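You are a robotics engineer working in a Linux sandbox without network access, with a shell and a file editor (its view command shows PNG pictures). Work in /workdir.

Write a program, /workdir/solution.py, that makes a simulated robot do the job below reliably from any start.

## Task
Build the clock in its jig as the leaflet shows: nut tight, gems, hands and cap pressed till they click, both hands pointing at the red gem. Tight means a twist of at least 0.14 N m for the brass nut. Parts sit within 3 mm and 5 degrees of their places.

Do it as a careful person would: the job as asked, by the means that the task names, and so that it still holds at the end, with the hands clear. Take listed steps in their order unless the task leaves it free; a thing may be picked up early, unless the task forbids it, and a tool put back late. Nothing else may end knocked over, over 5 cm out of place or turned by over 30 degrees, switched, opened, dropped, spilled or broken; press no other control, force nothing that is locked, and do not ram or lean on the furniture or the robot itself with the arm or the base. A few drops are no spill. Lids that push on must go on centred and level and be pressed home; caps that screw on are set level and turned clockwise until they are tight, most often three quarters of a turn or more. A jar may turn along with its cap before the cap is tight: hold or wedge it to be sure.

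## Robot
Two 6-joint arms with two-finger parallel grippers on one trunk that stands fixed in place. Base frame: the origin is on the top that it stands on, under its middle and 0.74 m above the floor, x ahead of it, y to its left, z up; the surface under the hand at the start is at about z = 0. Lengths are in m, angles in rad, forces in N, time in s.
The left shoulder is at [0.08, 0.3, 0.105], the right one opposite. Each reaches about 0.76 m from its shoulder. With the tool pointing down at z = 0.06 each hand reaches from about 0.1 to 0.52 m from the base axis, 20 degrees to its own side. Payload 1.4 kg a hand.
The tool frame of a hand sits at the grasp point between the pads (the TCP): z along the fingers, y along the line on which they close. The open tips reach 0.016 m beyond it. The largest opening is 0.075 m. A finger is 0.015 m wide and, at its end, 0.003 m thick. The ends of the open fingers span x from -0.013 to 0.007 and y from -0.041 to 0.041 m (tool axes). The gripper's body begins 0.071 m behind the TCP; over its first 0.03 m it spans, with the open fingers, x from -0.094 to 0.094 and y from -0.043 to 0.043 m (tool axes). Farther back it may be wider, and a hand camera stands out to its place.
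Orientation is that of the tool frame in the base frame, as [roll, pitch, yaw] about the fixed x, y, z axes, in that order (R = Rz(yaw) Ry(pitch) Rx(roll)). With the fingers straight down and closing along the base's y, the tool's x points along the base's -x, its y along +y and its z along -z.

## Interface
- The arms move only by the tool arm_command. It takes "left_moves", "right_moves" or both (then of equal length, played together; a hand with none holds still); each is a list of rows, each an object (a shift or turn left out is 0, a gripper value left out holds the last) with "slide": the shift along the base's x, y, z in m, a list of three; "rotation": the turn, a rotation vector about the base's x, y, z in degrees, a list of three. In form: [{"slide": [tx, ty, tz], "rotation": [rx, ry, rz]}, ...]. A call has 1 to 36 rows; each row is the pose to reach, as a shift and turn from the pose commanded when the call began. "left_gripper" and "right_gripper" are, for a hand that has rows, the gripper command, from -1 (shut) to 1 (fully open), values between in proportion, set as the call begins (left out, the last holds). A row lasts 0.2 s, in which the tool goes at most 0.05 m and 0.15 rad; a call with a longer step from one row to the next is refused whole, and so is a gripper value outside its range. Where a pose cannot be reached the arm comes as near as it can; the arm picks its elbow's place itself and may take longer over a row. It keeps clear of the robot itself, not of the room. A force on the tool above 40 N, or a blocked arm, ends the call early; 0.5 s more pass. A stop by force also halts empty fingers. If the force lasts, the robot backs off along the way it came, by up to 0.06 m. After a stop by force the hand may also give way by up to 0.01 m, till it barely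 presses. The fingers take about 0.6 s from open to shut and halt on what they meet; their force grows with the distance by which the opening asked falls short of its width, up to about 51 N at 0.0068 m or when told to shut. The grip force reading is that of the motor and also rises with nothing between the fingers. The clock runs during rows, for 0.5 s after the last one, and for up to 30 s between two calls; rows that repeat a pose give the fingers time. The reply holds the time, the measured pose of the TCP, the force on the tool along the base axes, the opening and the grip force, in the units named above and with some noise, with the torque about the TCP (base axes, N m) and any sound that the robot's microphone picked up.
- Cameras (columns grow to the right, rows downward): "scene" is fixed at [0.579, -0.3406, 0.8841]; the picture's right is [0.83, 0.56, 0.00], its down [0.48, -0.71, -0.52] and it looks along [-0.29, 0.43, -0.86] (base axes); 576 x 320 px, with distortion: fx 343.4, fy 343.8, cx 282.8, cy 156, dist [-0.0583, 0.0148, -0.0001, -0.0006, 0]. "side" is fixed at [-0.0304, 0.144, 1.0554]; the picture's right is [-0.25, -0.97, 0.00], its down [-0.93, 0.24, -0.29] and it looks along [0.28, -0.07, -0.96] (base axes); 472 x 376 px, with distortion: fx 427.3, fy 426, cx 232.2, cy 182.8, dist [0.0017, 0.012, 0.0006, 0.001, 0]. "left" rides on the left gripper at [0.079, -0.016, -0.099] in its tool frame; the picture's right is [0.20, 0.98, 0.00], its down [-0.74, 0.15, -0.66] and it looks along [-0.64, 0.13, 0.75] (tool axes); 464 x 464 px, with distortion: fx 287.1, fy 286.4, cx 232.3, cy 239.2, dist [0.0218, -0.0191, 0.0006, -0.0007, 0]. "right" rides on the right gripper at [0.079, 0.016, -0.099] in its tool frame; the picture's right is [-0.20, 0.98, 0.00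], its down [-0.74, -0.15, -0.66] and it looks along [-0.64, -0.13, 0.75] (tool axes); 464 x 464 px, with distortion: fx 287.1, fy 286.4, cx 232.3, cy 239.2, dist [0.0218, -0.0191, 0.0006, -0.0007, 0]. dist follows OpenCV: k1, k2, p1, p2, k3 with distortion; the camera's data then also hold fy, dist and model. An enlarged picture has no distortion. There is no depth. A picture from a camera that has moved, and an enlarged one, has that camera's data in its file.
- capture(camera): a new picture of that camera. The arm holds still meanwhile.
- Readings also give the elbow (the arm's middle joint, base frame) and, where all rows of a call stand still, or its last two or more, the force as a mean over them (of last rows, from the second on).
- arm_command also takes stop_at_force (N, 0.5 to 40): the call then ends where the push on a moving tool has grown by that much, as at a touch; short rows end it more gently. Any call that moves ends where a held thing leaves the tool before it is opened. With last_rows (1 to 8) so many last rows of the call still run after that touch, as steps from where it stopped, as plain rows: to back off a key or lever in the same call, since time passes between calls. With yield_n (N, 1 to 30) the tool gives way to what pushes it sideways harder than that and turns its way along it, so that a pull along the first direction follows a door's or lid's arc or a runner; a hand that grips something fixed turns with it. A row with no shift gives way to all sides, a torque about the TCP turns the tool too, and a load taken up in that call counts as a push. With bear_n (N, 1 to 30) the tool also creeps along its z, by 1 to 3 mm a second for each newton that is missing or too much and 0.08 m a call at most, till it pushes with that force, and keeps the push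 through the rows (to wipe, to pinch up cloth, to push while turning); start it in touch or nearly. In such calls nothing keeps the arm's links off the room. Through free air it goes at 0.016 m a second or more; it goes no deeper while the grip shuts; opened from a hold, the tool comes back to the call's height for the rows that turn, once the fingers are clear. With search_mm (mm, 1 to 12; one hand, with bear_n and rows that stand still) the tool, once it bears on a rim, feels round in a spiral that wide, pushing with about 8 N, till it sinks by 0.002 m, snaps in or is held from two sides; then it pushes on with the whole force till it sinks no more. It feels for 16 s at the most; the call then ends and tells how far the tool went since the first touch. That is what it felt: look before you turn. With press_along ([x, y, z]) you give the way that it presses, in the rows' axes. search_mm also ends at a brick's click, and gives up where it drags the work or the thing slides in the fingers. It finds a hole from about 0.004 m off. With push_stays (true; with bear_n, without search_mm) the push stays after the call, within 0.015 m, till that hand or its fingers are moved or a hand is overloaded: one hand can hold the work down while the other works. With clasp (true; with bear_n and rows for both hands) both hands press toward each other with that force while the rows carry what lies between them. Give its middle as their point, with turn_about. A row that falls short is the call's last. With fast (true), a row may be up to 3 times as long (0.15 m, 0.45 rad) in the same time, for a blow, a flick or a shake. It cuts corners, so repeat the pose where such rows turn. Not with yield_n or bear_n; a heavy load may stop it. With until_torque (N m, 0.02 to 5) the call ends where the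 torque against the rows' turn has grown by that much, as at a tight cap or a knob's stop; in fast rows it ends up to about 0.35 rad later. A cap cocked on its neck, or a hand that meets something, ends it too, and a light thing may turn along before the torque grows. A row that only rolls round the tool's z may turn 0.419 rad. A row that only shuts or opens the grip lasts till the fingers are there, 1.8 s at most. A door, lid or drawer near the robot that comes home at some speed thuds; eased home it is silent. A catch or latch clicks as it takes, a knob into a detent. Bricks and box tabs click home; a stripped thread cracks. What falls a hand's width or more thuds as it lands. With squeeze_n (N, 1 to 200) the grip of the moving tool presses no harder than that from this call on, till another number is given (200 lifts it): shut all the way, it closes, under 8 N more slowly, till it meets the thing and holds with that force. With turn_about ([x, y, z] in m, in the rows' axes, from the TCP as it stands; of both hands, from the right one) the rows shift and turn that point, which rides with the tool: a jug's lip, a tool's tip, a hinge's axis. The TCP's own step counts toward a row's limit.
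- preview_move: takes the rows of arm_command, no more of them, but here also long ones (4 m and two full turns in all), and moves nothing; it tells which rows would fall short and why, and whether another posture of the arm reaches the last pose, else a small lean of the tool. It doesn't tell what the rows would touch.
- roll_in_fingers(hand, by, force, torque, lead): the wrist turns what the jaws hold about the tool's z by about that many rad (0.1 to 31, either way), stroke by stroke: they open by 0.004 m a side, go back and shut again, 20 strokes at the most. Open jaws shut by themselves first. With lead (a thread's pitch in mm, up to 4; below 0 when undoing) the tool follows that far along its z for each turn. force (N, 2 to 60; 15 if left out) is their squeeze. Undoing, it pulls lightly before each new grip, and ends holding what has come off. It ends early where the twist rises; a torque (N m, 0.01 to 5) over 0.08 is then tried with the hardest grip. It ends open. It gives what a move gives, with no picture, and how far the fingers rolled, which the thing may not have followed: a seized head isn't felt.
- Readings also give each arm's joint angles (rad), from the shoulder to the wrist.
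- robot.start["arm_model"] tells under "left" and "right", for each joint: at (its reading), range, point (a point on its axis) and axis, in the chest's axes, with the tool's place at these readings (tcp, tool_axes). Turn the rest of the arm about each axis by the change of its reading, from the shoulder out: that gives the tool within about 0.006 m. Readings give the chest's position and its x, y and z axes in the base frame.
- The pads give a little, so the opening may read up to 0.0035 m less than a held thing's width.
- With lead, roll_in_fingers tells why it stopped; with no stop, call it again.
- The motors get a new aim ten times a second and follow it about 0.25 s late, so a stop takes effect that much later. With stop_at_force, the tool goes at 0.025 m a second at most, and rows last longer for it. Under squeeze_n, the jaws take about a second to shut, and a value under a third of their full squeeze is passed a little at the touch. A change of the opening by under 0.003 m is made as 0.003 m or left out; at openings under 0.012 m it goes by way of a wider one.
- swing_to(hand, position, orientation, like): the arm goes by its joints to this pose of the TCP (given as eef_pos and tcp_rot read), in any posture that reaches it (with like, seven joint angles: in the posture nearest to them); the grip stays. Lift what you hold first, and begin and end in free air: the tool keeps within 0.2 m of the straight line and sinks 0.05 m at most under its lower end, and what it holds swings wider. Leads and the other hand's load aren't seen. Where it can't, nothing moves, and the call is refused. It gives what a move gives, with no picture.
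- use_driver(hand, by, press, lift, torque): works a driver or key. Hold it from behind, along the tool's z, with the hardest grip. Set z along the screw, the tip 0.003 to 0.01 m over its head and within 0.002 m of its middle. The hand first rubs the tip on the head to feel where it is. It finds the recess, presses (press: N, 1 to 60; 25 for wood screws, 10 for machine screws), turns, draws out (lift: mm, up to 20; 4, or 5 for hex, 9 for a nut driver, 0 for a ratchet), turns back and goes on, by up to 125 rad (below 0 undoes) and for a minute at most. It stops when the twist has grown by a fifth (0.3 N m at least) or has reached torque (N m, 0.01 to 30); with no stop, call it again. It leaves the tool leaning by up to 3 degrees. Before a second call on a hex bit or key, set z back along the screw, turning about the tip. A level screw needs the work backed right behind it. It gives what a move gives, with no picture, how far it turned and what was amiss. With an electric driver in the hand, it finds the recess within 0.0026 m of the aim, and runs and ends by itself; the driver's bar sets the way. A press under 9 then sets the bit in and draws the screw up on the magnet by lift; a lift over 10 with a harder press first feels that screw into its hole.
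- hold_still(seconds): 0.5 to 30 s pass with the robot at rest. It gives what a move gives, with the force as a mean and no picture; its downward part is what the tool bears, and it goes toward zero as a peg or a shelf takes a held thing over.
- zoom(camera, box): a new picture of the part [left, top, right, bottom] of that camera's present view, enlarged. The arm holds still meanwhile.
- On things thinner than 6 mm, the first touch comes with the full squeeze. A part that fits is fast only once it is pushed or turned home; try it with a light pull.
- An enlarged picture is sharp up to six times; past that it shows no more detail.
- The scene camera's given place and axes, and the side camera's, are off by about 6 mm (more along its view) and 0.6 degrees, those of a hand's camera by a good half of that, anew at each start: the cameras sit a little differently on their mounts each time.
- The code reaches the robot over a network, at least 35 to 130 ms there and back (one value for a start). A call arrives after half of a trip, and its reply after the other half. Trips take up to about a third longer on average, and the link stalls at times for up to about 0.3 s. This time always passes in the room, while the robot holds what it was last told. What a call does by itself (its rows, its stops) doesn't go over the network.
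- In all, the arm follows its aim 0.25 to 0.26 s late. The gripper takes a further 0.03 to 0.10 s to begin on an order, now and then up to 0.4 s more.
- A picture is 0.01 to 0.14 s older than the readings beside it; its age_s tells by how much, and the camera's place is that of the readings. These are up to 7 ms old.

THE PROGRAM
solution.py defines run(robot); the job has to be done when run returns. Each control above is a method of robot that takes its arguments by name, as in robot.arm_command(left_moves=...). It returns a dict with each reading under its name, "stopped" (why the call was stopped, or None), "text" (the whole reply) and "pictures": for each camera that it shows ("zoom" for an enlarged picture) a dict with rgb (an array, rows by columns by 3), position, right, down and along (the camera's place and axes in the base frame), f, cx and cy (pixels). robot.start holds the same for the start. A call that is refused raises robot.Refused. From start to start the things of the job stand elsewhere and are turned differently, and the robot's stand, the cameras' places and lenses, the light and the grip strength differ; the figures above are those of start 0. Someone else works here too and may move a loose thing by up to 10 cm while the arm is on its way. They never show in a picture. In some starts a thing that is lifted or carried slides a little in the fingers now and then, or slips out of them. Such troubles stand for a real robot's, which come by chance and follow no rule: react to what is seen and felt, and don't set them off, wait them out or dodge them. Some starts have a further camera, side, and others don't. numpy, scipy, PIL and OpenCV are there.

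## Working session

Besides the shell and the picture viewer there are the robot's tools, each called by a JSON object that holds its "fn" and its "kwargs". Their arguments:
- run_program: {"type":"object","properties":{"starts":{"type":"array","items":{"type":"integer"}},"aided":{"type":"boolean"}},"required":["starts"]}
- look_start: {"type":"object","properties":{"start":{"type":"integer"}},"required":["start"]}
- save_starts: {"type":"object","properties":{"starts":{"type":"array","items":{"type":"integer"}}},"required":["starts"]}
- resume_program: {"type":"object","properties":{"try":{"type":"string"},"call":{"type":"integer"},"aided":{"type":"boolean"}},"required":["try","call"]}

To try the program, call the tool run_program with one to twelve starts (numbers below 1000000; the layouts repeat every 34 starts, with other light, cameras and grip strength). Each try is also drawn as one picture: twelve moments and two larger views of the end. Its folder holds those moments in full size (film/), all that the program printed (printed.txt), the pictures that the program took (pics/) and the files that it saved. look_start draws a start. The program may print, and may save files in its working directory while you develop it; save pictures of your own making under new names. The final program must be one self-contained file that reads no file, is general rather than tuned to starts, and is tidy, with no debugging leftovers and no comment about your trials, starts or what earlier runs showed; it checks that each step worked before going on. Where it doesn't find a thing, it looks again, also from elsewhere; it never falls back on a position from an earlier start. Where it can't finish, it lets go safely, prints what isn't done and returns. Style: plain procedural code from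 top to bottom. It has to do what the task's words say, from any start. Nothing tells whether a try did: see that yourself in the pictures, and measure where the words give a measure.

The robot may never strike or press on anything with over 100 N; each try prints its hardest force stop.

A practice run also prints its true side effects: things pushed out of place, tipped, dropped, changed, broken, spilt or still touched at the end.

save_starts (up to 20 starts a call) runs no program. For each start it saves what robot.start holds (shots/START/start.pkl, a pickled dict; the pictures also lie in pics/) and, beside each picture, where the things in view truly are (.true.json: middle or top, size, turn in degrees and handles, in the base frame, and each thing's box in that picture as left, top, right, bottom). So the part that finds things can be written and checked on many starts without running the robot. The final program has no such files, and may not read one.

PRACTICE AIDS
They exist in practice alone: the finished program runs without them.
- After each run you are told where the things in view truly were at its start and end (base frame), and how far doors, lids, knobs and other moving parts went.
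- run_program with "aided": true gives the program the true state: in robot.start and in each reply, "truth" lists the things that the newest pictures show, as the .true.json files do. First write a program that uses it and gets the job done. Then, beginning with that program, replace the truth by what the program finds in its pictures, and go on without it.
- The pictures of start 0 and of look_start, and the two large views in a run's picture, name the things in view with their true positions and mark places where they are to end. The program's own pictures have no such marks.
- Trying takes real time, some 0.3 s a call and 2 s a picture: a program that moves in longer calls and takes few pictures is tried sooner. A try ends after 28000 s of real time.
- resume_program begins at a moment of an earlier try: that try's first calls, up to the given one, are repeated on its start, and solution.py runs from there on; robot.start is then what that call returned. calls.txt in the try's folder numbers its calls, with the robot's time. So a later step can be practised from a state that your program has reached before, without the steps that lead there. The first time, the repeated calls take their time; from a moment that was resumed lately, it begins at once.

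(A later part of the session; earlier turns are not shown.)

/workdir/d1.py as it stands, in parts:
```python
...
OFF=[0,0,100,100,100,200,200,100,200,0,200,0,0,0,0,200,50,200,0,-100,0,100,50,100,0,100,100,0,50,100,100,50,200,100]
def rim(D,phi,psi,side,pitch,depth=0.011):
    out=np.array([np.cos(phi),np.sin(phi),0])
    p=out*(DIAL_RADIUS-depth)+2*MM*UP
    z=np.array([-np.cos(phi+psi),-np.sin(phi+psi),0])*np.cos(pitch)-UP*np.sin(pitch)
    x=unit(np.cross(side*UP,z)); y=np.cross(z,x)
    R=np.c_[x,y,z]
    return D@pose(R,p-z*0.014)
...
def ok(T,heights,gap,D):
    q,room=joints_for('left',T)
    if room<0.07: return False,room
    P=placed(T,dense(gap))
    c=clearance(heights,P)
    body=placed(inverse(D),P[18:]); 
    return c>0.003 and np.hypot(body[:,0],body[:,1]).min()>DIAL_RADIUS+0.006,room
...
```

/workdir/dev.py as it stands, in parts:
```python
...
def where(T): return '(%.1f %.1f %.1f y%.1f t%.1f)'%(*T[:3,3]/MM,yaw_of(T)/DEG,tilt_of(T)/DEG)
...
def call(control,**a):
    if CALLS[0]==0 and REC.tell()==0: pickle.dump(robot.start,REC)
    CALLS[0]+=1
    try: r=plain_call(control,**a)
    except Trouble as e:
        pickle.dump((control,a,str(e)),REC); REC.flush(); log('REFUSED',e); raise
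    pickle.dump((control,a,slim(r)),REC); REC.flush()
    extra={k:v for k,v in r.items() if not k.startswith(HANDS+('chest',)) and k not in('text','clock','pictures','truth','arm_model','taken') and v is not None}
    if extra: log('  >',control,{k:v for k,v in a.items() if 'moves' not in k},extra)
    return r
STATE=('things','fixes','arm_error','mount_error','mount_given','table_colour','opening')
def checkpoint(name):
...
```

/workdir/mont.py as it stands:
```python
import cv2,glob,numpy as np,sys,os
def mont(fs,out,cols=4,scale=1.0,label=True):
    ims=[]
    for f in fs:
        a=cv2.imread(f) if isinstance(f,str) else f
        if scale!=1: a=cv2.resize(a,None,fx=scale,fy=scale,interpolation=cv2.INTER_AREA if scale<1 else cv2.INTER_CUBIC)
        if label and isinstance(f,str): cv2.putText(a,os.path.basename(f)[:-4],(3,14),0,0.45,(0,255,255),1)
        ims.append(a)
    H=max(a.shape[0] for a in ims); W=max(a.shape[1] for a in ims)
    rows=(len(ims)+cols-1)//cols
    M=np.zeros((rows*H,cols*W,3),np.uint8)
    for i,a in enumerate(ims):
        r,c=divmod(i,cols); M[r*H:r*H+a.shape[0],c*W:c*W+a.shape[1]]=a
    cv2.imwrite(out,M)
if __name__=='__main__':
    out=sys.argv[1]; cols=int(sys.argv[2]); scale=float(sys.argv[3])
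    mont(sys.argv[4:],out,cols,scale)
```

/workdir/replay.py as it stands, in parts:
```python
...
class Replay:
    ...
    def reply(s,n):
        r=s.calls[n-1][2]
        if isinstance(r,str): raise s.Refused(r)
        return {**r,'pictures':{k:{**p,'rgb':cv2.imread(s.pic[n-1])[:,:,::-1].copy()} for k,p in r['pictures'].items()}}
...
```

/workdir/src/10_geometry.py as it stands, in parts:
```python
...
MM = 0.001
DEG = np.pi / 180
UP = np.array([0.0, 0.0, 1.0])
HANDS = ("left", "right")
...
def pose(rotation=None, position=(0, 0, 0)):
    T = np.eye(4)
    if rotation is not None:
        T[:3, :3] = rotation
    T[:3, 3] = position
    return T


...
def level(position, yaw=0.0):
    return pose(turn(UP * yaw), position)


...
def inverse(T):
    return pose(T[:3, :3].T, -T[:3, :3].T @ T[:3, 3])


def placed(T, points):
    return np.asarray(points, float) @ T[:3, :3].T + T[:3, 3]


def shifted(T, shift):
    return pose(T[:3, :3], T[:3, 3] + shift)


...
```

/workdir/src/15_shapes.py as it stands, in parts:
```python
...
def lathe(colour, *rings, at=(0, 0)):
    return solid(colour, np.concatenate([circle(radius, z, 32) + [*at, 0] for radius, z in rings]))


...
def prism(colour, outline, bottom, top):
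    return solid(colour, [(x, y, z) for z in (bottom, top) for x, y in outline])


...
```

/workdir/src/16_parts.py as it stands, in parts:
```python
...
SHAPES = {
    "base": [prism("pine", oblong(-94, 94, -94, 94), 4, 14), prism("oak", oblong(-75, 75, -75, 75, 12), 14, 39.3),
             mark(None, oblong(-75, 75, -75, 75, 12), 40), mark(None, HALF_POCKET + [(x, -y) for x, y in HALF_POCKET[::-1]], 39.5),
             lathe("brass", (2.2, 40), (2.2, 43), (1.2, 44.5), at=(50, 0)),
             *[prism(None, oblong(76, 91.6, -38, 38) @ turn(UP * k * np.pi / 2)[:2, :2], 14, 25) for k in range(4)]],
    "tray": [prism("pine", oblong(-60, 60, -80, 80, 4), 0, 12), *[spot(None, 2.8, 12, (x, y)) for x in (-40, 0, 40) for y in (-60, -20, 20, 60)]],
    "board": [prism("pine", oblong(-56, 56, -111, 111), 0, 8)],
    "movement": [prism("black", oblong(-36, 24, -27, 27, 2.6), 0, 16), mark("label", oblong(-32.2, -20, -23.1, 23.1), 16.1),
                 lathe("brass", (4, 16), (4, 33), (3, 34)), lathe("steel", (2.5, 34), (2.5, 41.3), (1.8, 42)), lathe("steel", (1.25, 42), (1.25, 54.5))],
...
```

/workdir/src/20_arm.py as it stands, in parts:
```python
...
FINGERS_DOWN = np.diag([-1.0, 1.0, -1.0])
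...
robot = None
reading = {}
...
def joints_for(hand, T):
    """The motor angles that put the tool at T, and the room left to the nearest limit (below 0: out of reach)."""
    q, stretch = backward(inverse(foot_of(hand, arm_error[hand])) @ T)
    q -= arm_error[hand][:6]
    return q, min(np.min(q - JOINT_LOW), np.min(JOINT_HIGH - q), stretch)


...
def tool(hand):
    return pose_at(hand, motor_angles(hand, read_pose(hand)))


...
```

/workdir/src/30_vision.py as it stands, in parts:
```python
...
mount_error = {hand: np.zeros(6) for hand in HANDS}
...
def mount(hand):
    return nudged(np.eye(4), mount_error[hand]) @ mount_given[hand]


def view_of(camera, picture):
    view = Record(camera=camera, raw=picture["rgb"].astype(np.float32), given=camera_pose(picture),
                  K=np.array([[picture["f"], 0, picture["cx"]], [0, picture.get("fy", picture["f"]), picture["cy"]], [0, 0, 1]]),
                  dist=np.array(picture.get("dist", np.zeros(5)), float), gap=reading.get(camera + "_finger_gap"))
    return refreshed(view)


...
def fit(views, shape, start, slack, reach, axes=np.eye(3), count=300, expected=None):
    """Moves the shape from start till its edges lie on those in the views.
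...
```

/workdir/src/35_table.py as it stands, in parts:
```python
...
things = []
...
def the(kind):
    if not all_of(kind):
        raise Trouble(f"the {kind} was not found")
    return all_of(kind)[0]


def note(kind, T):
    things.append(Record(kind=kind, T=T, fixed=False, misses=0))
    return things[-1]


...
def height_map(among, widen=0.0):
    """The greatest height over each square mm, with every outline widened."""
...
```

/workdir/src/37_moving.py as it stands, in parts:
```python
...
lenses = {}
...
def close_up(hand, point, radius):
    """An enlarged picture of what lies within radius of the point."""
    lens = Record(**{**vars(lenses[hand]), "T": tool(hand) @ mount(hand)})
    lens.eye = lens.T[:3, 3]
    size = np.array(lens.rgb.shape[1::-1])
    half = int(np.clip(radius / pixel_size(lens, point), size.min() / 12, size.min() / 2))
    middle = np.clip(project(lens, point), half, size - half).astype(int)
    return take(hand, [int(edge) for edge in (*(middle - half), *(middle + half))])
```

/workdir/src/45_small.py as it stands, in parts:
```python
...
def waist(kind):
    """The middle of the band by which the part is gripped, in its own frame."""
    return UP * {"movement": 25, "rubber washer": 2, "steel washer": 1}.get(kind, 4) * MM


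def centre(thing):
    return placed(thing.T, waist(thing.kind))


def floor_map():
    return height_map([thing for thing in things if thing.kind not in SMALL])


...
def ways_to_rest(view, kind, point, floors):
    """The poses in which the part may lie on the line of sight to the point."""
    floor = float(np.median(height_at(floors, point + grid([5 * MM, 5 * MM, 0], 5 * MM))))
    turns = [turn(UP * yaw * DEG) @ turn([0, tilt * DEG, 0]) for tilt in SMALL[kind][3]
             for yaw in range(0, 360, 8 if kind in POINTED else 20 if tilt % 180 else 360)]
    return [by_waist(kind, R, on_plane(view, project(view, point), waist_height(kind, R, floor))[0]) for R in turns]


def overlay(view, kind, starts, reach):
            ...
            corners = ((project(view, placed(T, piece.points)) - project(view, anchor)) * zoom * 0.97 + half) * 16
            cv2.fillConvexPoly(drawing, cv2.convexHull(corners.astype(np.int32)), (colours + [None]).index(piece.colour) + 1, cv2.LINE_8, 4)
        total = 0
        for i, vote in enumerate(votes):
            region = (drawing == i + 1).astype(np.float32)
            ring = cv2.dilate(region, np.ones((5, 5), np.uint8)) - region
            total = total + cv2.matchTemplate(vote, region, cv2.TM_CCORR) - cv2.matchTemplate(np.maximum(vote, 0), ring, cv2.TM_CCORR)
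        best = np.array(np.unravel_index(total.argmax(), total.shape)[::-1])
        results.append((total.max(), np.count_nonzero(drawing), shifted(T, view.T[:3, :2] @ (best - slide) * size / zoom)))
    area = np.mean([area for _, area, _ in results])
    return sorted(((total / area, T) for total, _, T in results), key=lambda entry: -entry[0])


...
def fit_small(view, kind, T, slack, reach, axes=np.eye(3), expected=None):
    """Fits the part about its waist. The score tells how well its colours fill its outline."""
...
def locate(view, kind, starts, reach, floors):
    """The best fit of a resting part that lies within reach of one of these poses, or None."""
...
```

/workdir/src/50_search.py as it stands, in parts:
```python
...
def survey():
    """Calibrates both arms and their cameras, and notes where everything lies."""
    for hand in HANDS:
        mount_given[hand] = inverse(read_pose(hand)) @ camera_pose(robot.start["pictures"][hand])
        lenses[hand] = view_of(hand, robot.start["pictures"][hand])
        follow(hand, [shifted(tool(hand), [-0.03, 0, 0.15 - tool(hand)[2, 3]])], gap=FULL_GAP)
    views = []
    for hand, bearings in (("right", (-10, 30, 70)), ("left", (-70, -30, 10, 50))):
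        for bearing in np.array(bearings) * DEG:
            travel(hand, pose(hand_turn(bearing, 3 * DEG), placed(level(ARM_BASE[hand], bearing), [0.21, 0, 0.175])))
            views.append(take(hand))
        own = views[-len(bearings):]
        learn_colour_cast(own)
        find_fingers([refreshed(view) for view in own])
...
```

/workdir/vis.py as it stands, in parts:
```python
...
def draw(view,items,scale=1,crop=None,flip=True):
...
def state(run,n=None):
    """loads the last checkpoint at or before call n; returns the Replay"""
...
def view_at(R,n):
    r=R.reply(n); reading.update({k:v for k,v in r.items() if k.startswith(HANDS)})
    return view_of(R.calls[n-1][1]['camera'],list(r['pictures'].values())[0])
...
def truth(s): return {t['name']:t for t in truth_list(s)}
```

```bash
cd /workdir && cat > d2.py <<'E'
from d1 import *
for s in range(34):
    d=truth(s)['clock dial']; D=level([*d['centre'][:2],0.03],(d['yaw']+90)*DEG); B=level([.336,.13+OFF[s]/1000,0]); S=B@level([0,0,.04])
    things.clear(); note('base',B); note('tray',level([.292,-.102+OFF[s]/1000,0])); H=height_map(things,0.003); res=[]
    for side in (-1,):
     for phi in range(60,240,5):
      for psi in range(-60,71,10):
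        f=lambda X,p,dep=.011: rim(X,phi*DEG,psi*DEG,side,p*DEG,dep)
        pk=[(min(ok(f(D,p),H,0.02,D)[1],ok(f(D,p,-.008),H,0.02,D)[1]),p) for p in (16,20,24) if ok(f(D,p),H,0.02,D)[0] and ok(f(D,p,-.008),H,0.02,D)[0]]
        if not pk: continue
        S2=shifted(S,0.006*UP)
        pl=[(min(joints_for('left',T)[1] for T in (f(S2,p),shifted(f(S,p),0.06*UP),f(S2,p,-.008))),p) for p in (4,6,8) if ok(f(S2,p),H,0.012,S)[0]]
        if not pl: continue
        a=max(pk,key=lambda e:min(e[0],.25)-e[1]*.003); b=max(pl,key=lambda e:min(e[0],.25)-e[1]*.003)
        res.append((round(float(min(a[0],b[0])),2),phi,psi,a[1],b[1]))
    print(s,OFF[s],len(res),sorted(res,key=lambda r:-min(r[0],.25)+abs(r[2])*.001)[:4])
E
python3 d2.py
```

```text
0 0 10 [(0.25, 70, 60, 24, 8), (0.24, 60, 70, 20, 8), (0.2, 80, 50, 24, 8), (0.15, 90, 40, 24, 8)]
1 0 4 [(0.12, 60, 70, 24, 8), (0.1, 75, 60, 24, 8), (0.11, 65, 70, 24, 8), (0.09, 85, 50, 24, 8)]
2 100 31 [(0.08, 195, 0, 16, 4), (0.08, 200, 0, 24, 6), (0.07, 190, 10, 16, 6), (0.08, 180, 20, 16, 6)]
3 100 34 [(0.08, 195, 0, 16, 4), (0.08, 200, 0, 20, 6), (0.07, 190, 10, 16, 6), (0.08, 180, 20, 16, 6)]
4 100 14 [(0.22, 75, 70, 16, 8), (0.17, 85, 60, 16, 8), (0.13, 95, 50, 20, 8), (0.11, 115, 30, 24, 8)]
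5 200 26 [(0.16, 130, 20, 24, 8), (0.2, 95, 70, 16, 8), (0.13, 140, 10, 24, 8), (0.14, 120, 30, 24, 8)]
6 200 34 [(0.1, 225, -10, 16, 4), (0.08, 215, 0, 16, 4), (0.06, 210, 10, 16, 8), (0.06, 230, -10, 24, 6)]
7 100 29 [(0.17, 130, 0, 24, 8), (0.22, 75, 70, 16, 8), (0.16, 120, 10, 24, 8), (0.14, 110, 20, 24, 8)]
8 200 33 [(0.2, 95, 70, 16, 8), (0.13, 135, 20, 24, 8), (0.1, 225, -10, 24, 4), (0.16, 90, 70, 16, 8)]
9 0 27 [(0.25, 65, 60, 16, 8), (0.25, 70, 60, 16, 8), (0.24, 60, 70, 16, 8), (0.21, 75, 50, 20, 8)]
10 200 30 [(0.1, 225, -10, 24, 4), (0.08, 215, 0, 16, 4), (0.06, 210, 10, 20, 8), (0.06, 230, -10, 24, 6)]
11 0 35 [(0.25, 65, 60, 16, 8), (0.24, 70, 60, 16, 8), (0.24, 60, 70, 16, 8), (0.21, 75, 50, 16, 8)]
12 0 10 [(0.07, 155, 40, 24, 4), (0.02, 165, 30, 24, 4), (0.01, 150, 50, 24, 4), (0.0, 160, 40, 24, 6)]
13 0 25 [(0.25, 65, 60, 16, 8), (0.24, 70, 60, 16, 8), (0.24, 60, 70, 16, 8), (0.21, 75, 50, 16, 8)]
14 0 27 [(0.07, 155, 40, 16, 4), (0.02, 165, 30, 16, 4), (0.01, 150, 50, 16, 4), (0.0, 160, 40, 16, 6)]
15 200 34 [(0.1, 225, -10, 20, 4), (0.08, 215, 0, 16, 4), (0.06, 210, 10, 16, 8), (0.06, 230, -10, 24, 6)]
16 50 41 [(0.1, 165, 30, 16, 4), (0.07, 175, 20, 16, 4), (0.05, 185, 10, 16, 4), (0.04, 195, 0, 16, 4)]
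17 200 34 [(0.1, 225, -10, 16, 4), (0.08, 215, 0, 16, 4), (0.06, 210, 10, 16, 8), (0.06, 230, -10, 16, 6)]
18 0 51 [(0.25, 70, 60, 16, 8), (0.24, 65, 60, 16, 8), (0.24, 60, 70, 16, 8), (0.21, 75, 50, 16, 8)]
19 -100 19 [(0.24, 75, 40, 20, 8), (0.24, 65, 50, 16, 8), (0.21, 85, 30, 24, 8), (0.16, 110, 0, 24, 8)]
20 0 32 [(0.25, 65, 60, 16, 8), (0.24, 70, 60, 16, 8), (0.24, 60, 70, 16, 8), (0.21, 75, 50, 16, 8)]
21 100 22 [(0.22, 75, 70, 16, 8), (0.13, 125, 10, 24, 8), (0.17, 85, 60, 16, 8), (0.18, 70, 70, 16, 8)]
22 50 29 [(0.1, 165, 30, 16, 4), (0.07, 175, 20, 16, 4), (0.05, 185, 10, 20, 4), (0.04, 195, 0, 24, 4)]
23 100 43 [(0.08, 195, 0, 16, 4), (0.08, 200, 0, 16, 6), (0.07, 190, 10, 16, 6), (0.08, 180, 20, 16, 6)]
24 0 11 [(0.07, 155, 40, 24, 4), (0.02, 165, 30, 24, 4), (0.01, 150, 50, 24, 4), (0.0, 160, 40, 24, 6)]
25 100 14 [(0.22, 75, 70, 16, 8), (0.17, 85, 60, 16, 8), (0.18, 70, 70, 24, 8), (0.14, 80, 60, 24, 8)]
26 100 46 [(0.08, 195, 0, 16, 4), (0.08, 200, 0, 16, 6), (0.07, 190, 10, 16, 6), (0.08, 180, 20, 16, 6)]
27 0 2 [(0.1, 75, 60, 24, 8), (0.11, 65, 70, 24, 8)]
28 50 55 [(0.26, 65, 70, 16, 8), (0.17, 135, -20, 16, 8), (0.21, 75, 60, 16, 8), (0.16, 105, 10, 16, 8)]
29 100 20 [(0.22, 75, 70, 24, 8), (0.17, 85, 60, 24, 8), (0.13, 95, 50, 24, 8), (0.11, 115, 30, 24, 8)]
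30 100 15 [(0.22, 75, 70, 16, 8), (0.17, 85, 60, 16, 8), (0.18, 70, 70, 16, 8), (0.14, 80, 60, 20, 8)]
31 50 7 [(0.1, 165, 30, 24, 4), (0.07, 175, 20, 24, 4), (0.12, 70, 70, 24, 8), (0.08, 145, 60, 24, 4)]
32 200 51 [(0.16, 130, 20, 16, 8), (0.2, 95, 70, 16, 8), (0.13, 140, 10, 16, 8), (0.14, 120, 30, 16, 8)]
33 100 40 [(0.08, 195, 0, 16, 4), (0.08, 200, 0, 16, 6), (0.07, 190, 10, 16, 6), (0.08, 180, 20, 16, 6)]
```

```bash
cd /workdir && python3 - <<'E'
import re
p='src/16_parts.py'; s=open(p).read()
s=s.replace('"movement": [prism("black", oblong','"movement": [prism(None, oblong'); open(p,'w').write(s)
p='src/45_small.py'; s=open(p).read()
s=s.replace("results.append((total.max(), np.count_nonzero(drawing), shifted","results.append((total.max(), np.sum((drawing > 0) & (drawing <= len(colours))), shifted"); open(p,'w').write(s)
p='src/37_moving.py'; s=open(p).read()
s=s.replace('''    lens = Record(**{**vars(lenses[hand]), "T": tool(hand) @ mount(hand)})
    lens.eye = lens.T[:3, 3]
    size = np.array(lens.rgb.shape[1::-1])
''','''    lens, size = lenses[hand], lenses[hand].size
    lens.T = tool(hand) @ mount(hand)
    lens.eye = lens.T[:3, 3]
'''); open(p,'w').write(s)
p='src/50_search.py'; s=open(p).read()
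s=s.replace('''        lenses[hand] = view_of(hand, robot.start["pictures"][hand])
''','''        first = view_of(hand, robot.start["pictures"][hand])
        lenses[hand] = Record(K=first.K, dist=first.dist, size=np.array(first.rgb.shape[1::-1]))
'''); open(p,'w').write(s)
p='dev.py'; s=open(p).read()
s=s.replace("'table_colour','opening')","'table_colour','opening','lenses')").replace("extra={k:v for k,v in r.items() if not k.startswith(HANDS+('chest',))","extra={k:v for k,v in r.items() if 'cx and cy' not in k and not k.startswith(HANDS+('chest',))"); open(p,'w').write(s)
E
python3 - <<'E'
from vis import *
R=state('010_start0'); v=view_at(R,93)
T=v.tool@pose(FINGERS_DOWN,[0.0005,0,0.0124])
f=fit_small(v,'rubber washer',T,[1.5*DEG,5*DEG,1.5*DEG,1.5*MM,1*MM,2*MM],1.5*MM,v.tool[:3,:3])
print(placed(inverse(v.tool)@f.T,waist('rubber washer'))/MM,f.quality)
a=draw(v,[(SHAPES['rubber washer'],T)],1.5); b=draw(v,[(SHAPES['rubber washer'],f.T)],1.5)
v2=Record(**{**vars(v),'gripper':[]})
c=draw(v2,[(v.gripper[:2],v.tool)],1.5)
v=view_at(R,84); th=the('rubber washer'); floors=floor_map(); f=locate(v,'rubber washer',ways_to_rest(v,'rubber washer',centre(th),floors),.013,floors)
d=draw(v,[(SHAPES['rubber washer'],f.T)],1.5)
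f2=fit_small(v,'rubber washer',f.T,[1*DEG]*3+[.01]*3,1*MM); print(f.T[:3,3]/MM,f2.T[:3,3]/MM)
mont([a,b,c,d],'v/a.png',2)
E
```

```text
[-4.13 -0.03 14.35] 0.6983064172424122
[413.41 -35.06  18.67] [413.38 -35.02  18.59]
```

View /workdir/v/a.png

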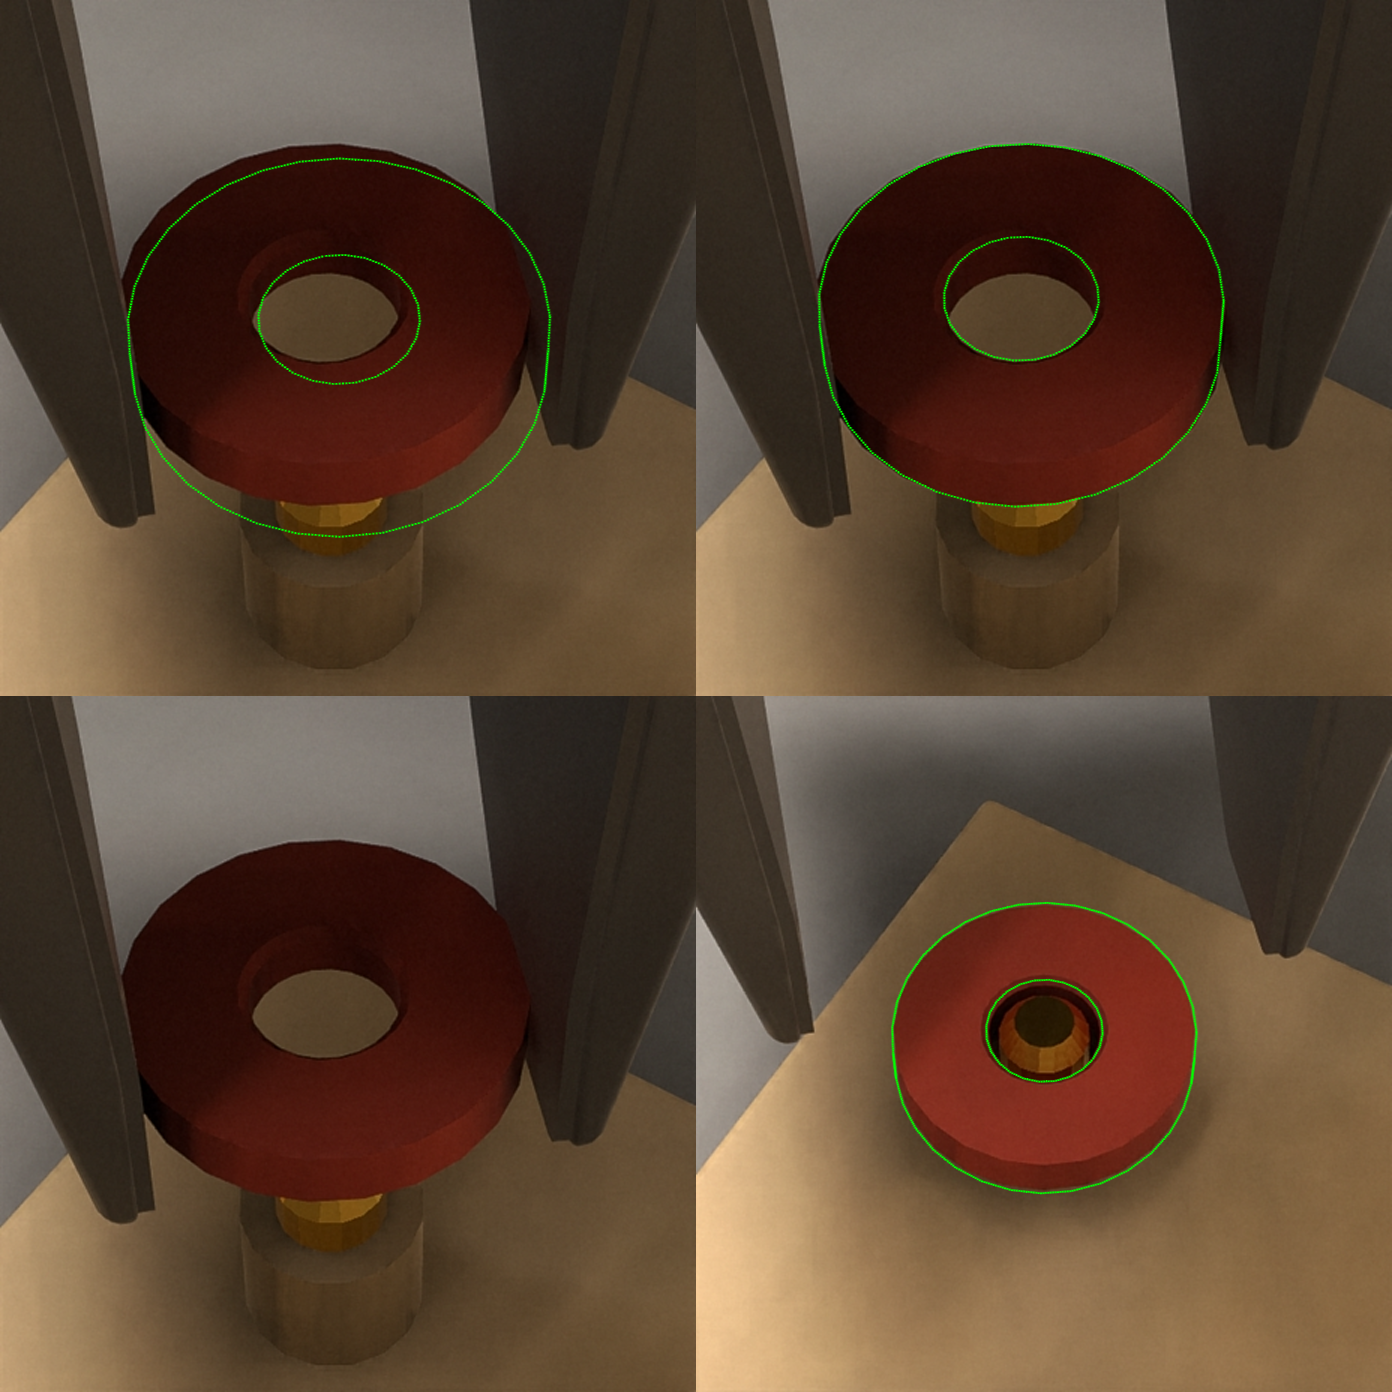

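```bash
cd /workdir && python3 - <<'E'
from vis import *
R=state('010_start0'); ims=[]
print(mount_error)
for n in (84,93,49,58):
    v=view_at(R,n); v2=Record(**{**vars(v),'gripper':[]}); tips=v.gripper[:2]
    f=fit([v2],tips,v.tool,[1e-4]*3+[.01]*3,1.5*MM)
    print(n,v.gap,v.K.diagonal(),(inverse(v.tool)@f.T)[:3,3]/MM,f.quality, R.calls[n-1][2]['pictures']['zoom'].get('age_s'))
    items=[(tips,v.tool)]
    if n==93: items.append(([lathe(None,(6,-10),(6,0))],level([.41341,-.03506,.0186])))
    ims.append(draw(v2,items,1.5))
mont(ims,'v/a.png',2)
E
```

```text
{'left': array([-0., -0., -0., -0.,  0.,  0.]), 'right': array([-0.,  0., -0.,  0., -0., -0.])}
84 0.075 [1305.1 1305.1    1. ] [0. 0. 0.] 0.0 0.049
93 0.075 [1622.7 1622.7    1. ] [0. 0. 0.] 0.0 0.025
49 0.075 [521.2 521.2   1. ] [ 2.47 -0.38 -2.85] 0.052275185672583054 0.039
58 0.075 [529.3 529.3   1. ] [-0.47  0.69 -0.63] 0.056194239622168865 0.03
```

View /workdir/v/a.png

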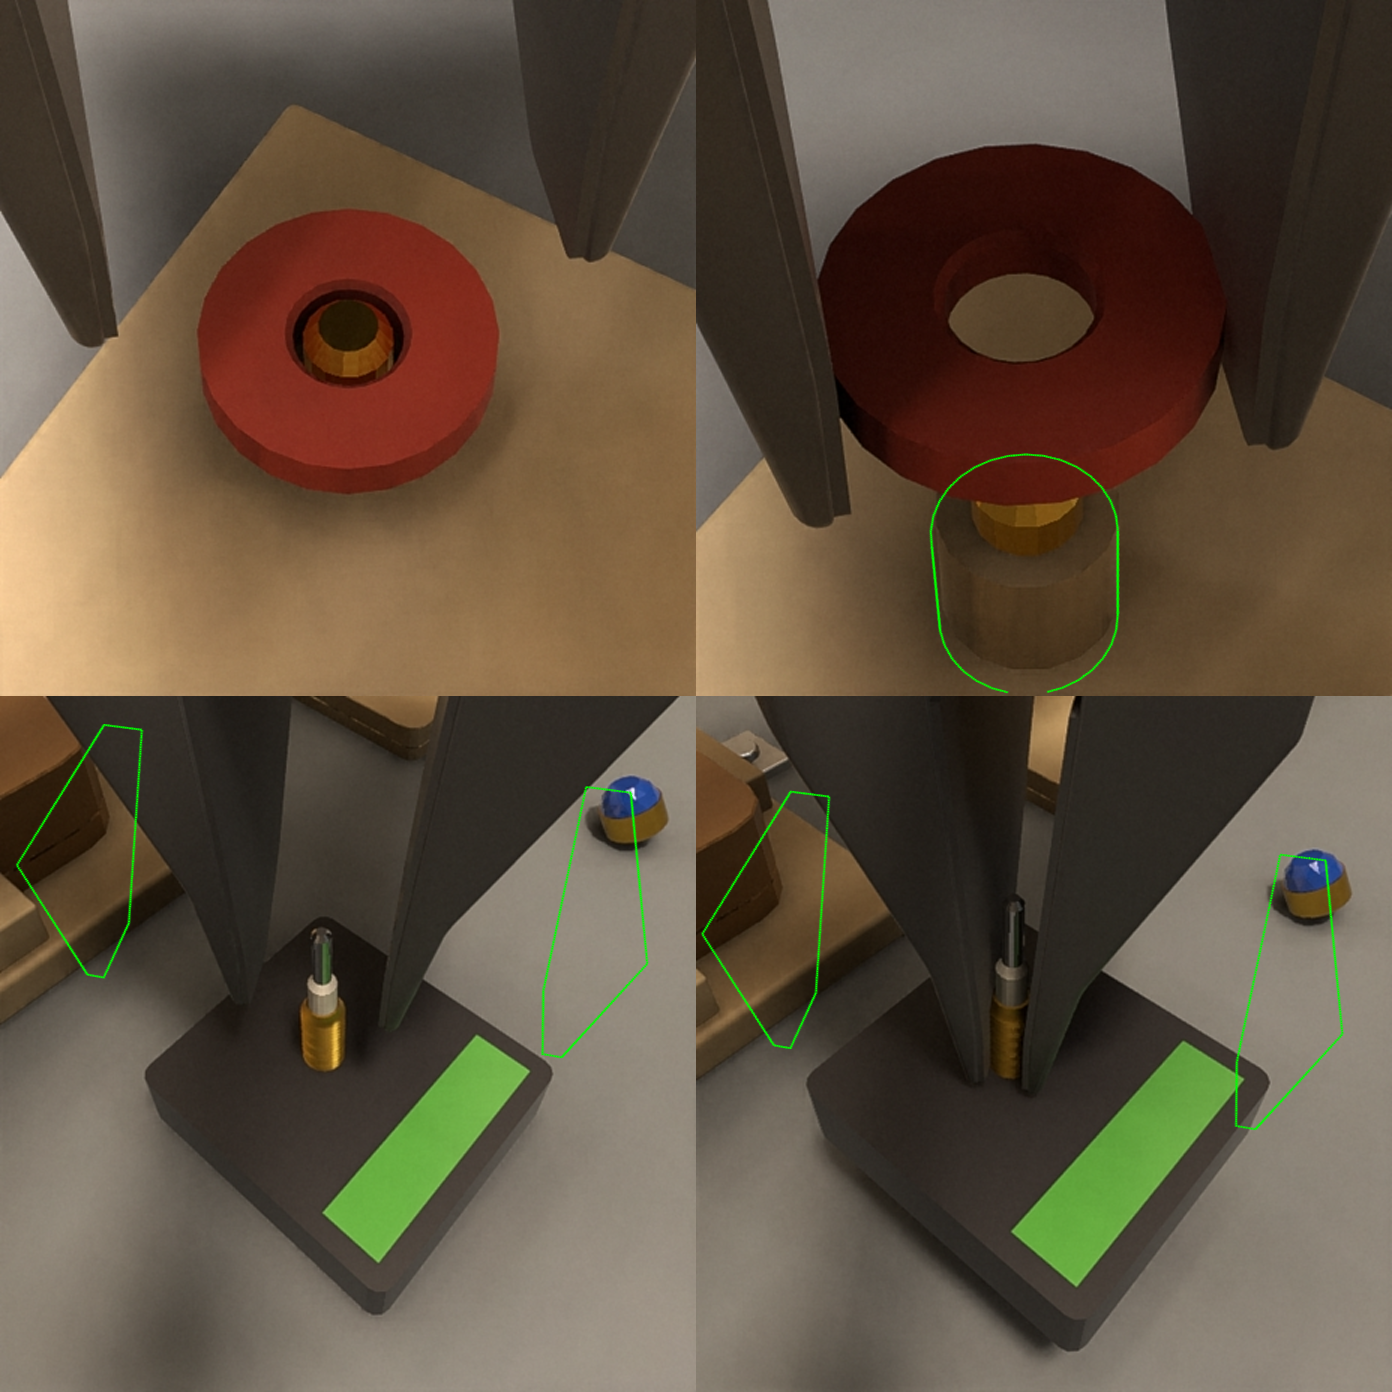

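```bash
cd /workdir && python3 - <<'E'
p='vis.py'; s=open(p).read()
s=s.replace("    r=R.reply(n); reading.update({k:v for k,v in r.items() if k.startswith(HANDS)})","    for c in R.calls[max(n-12,0):n]:\n        if isinstance(c[2],dict): reading.update({k:v for k,v in c[2].items() if k.startswith(HANDS)})\n    r=R.reply(n)")
open(p,'w').write(s)
E
python3 - <<'E'
from vis import *
R=state('010_start0'); ims=[]
print({k:v*1000 for k,v in mount_error.items()})
for n in (84,93,49,58):
    v=view_at(R,n); v2=Record(**{**vars(v),'gripper':[]}); tips=v.gripper[:2]
    f=fit([v2],tips,v.tool,[1e-4]*3+[.01]*3,1.5*MM)
    print(n,v.gap,where(v.tool) if 0 else v.tool[:3,3]/MM,(inverse(v.tool)@f.T)[:3,3]/MM,f.quality, (inverse(v.tool)@tool(v.camera))[:3,3]/MM)
    items=[(tips,v.tool)]
    if n>80: items+=[([lathe(None,(6,-10),(6,0))],level([.41341,-.03506,.0186])),(SHAPES['board'],the('board').T)]
    ims.append(draw(v2,items,1.5))
mont(ims,'v/a.png',2)
E
```

```text
{'left': array([-2.11, -0.05, -0.67, -2.25,  2.21,  3.31]), 'right': array([-0.7 ,  3.19, -0.19,  4.89, -1.07, -2.27])}
84 0.0329 [412.12 -34.79  52.43] [-0.19  0.24  0.64] 0.7973625269414969 [-1.15  0.51  0.15]
93 0.0233 [415.03 -35.16  50.03] [-0.57  0.14  0.66] 0.7336837889842053 [-1.31  0.16 -0.05]
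49 0.022 [164.53  70.24  56.21] [-0.57  0.27  0.99] 0.24002063246041747 [-0.47  0.12  0.24]
58 0.0063 [164.08  68.46  55.4 ] [-0.3   0.31  0.63] 0.28731365699362266 [-0.51  0.35  0.36]
```

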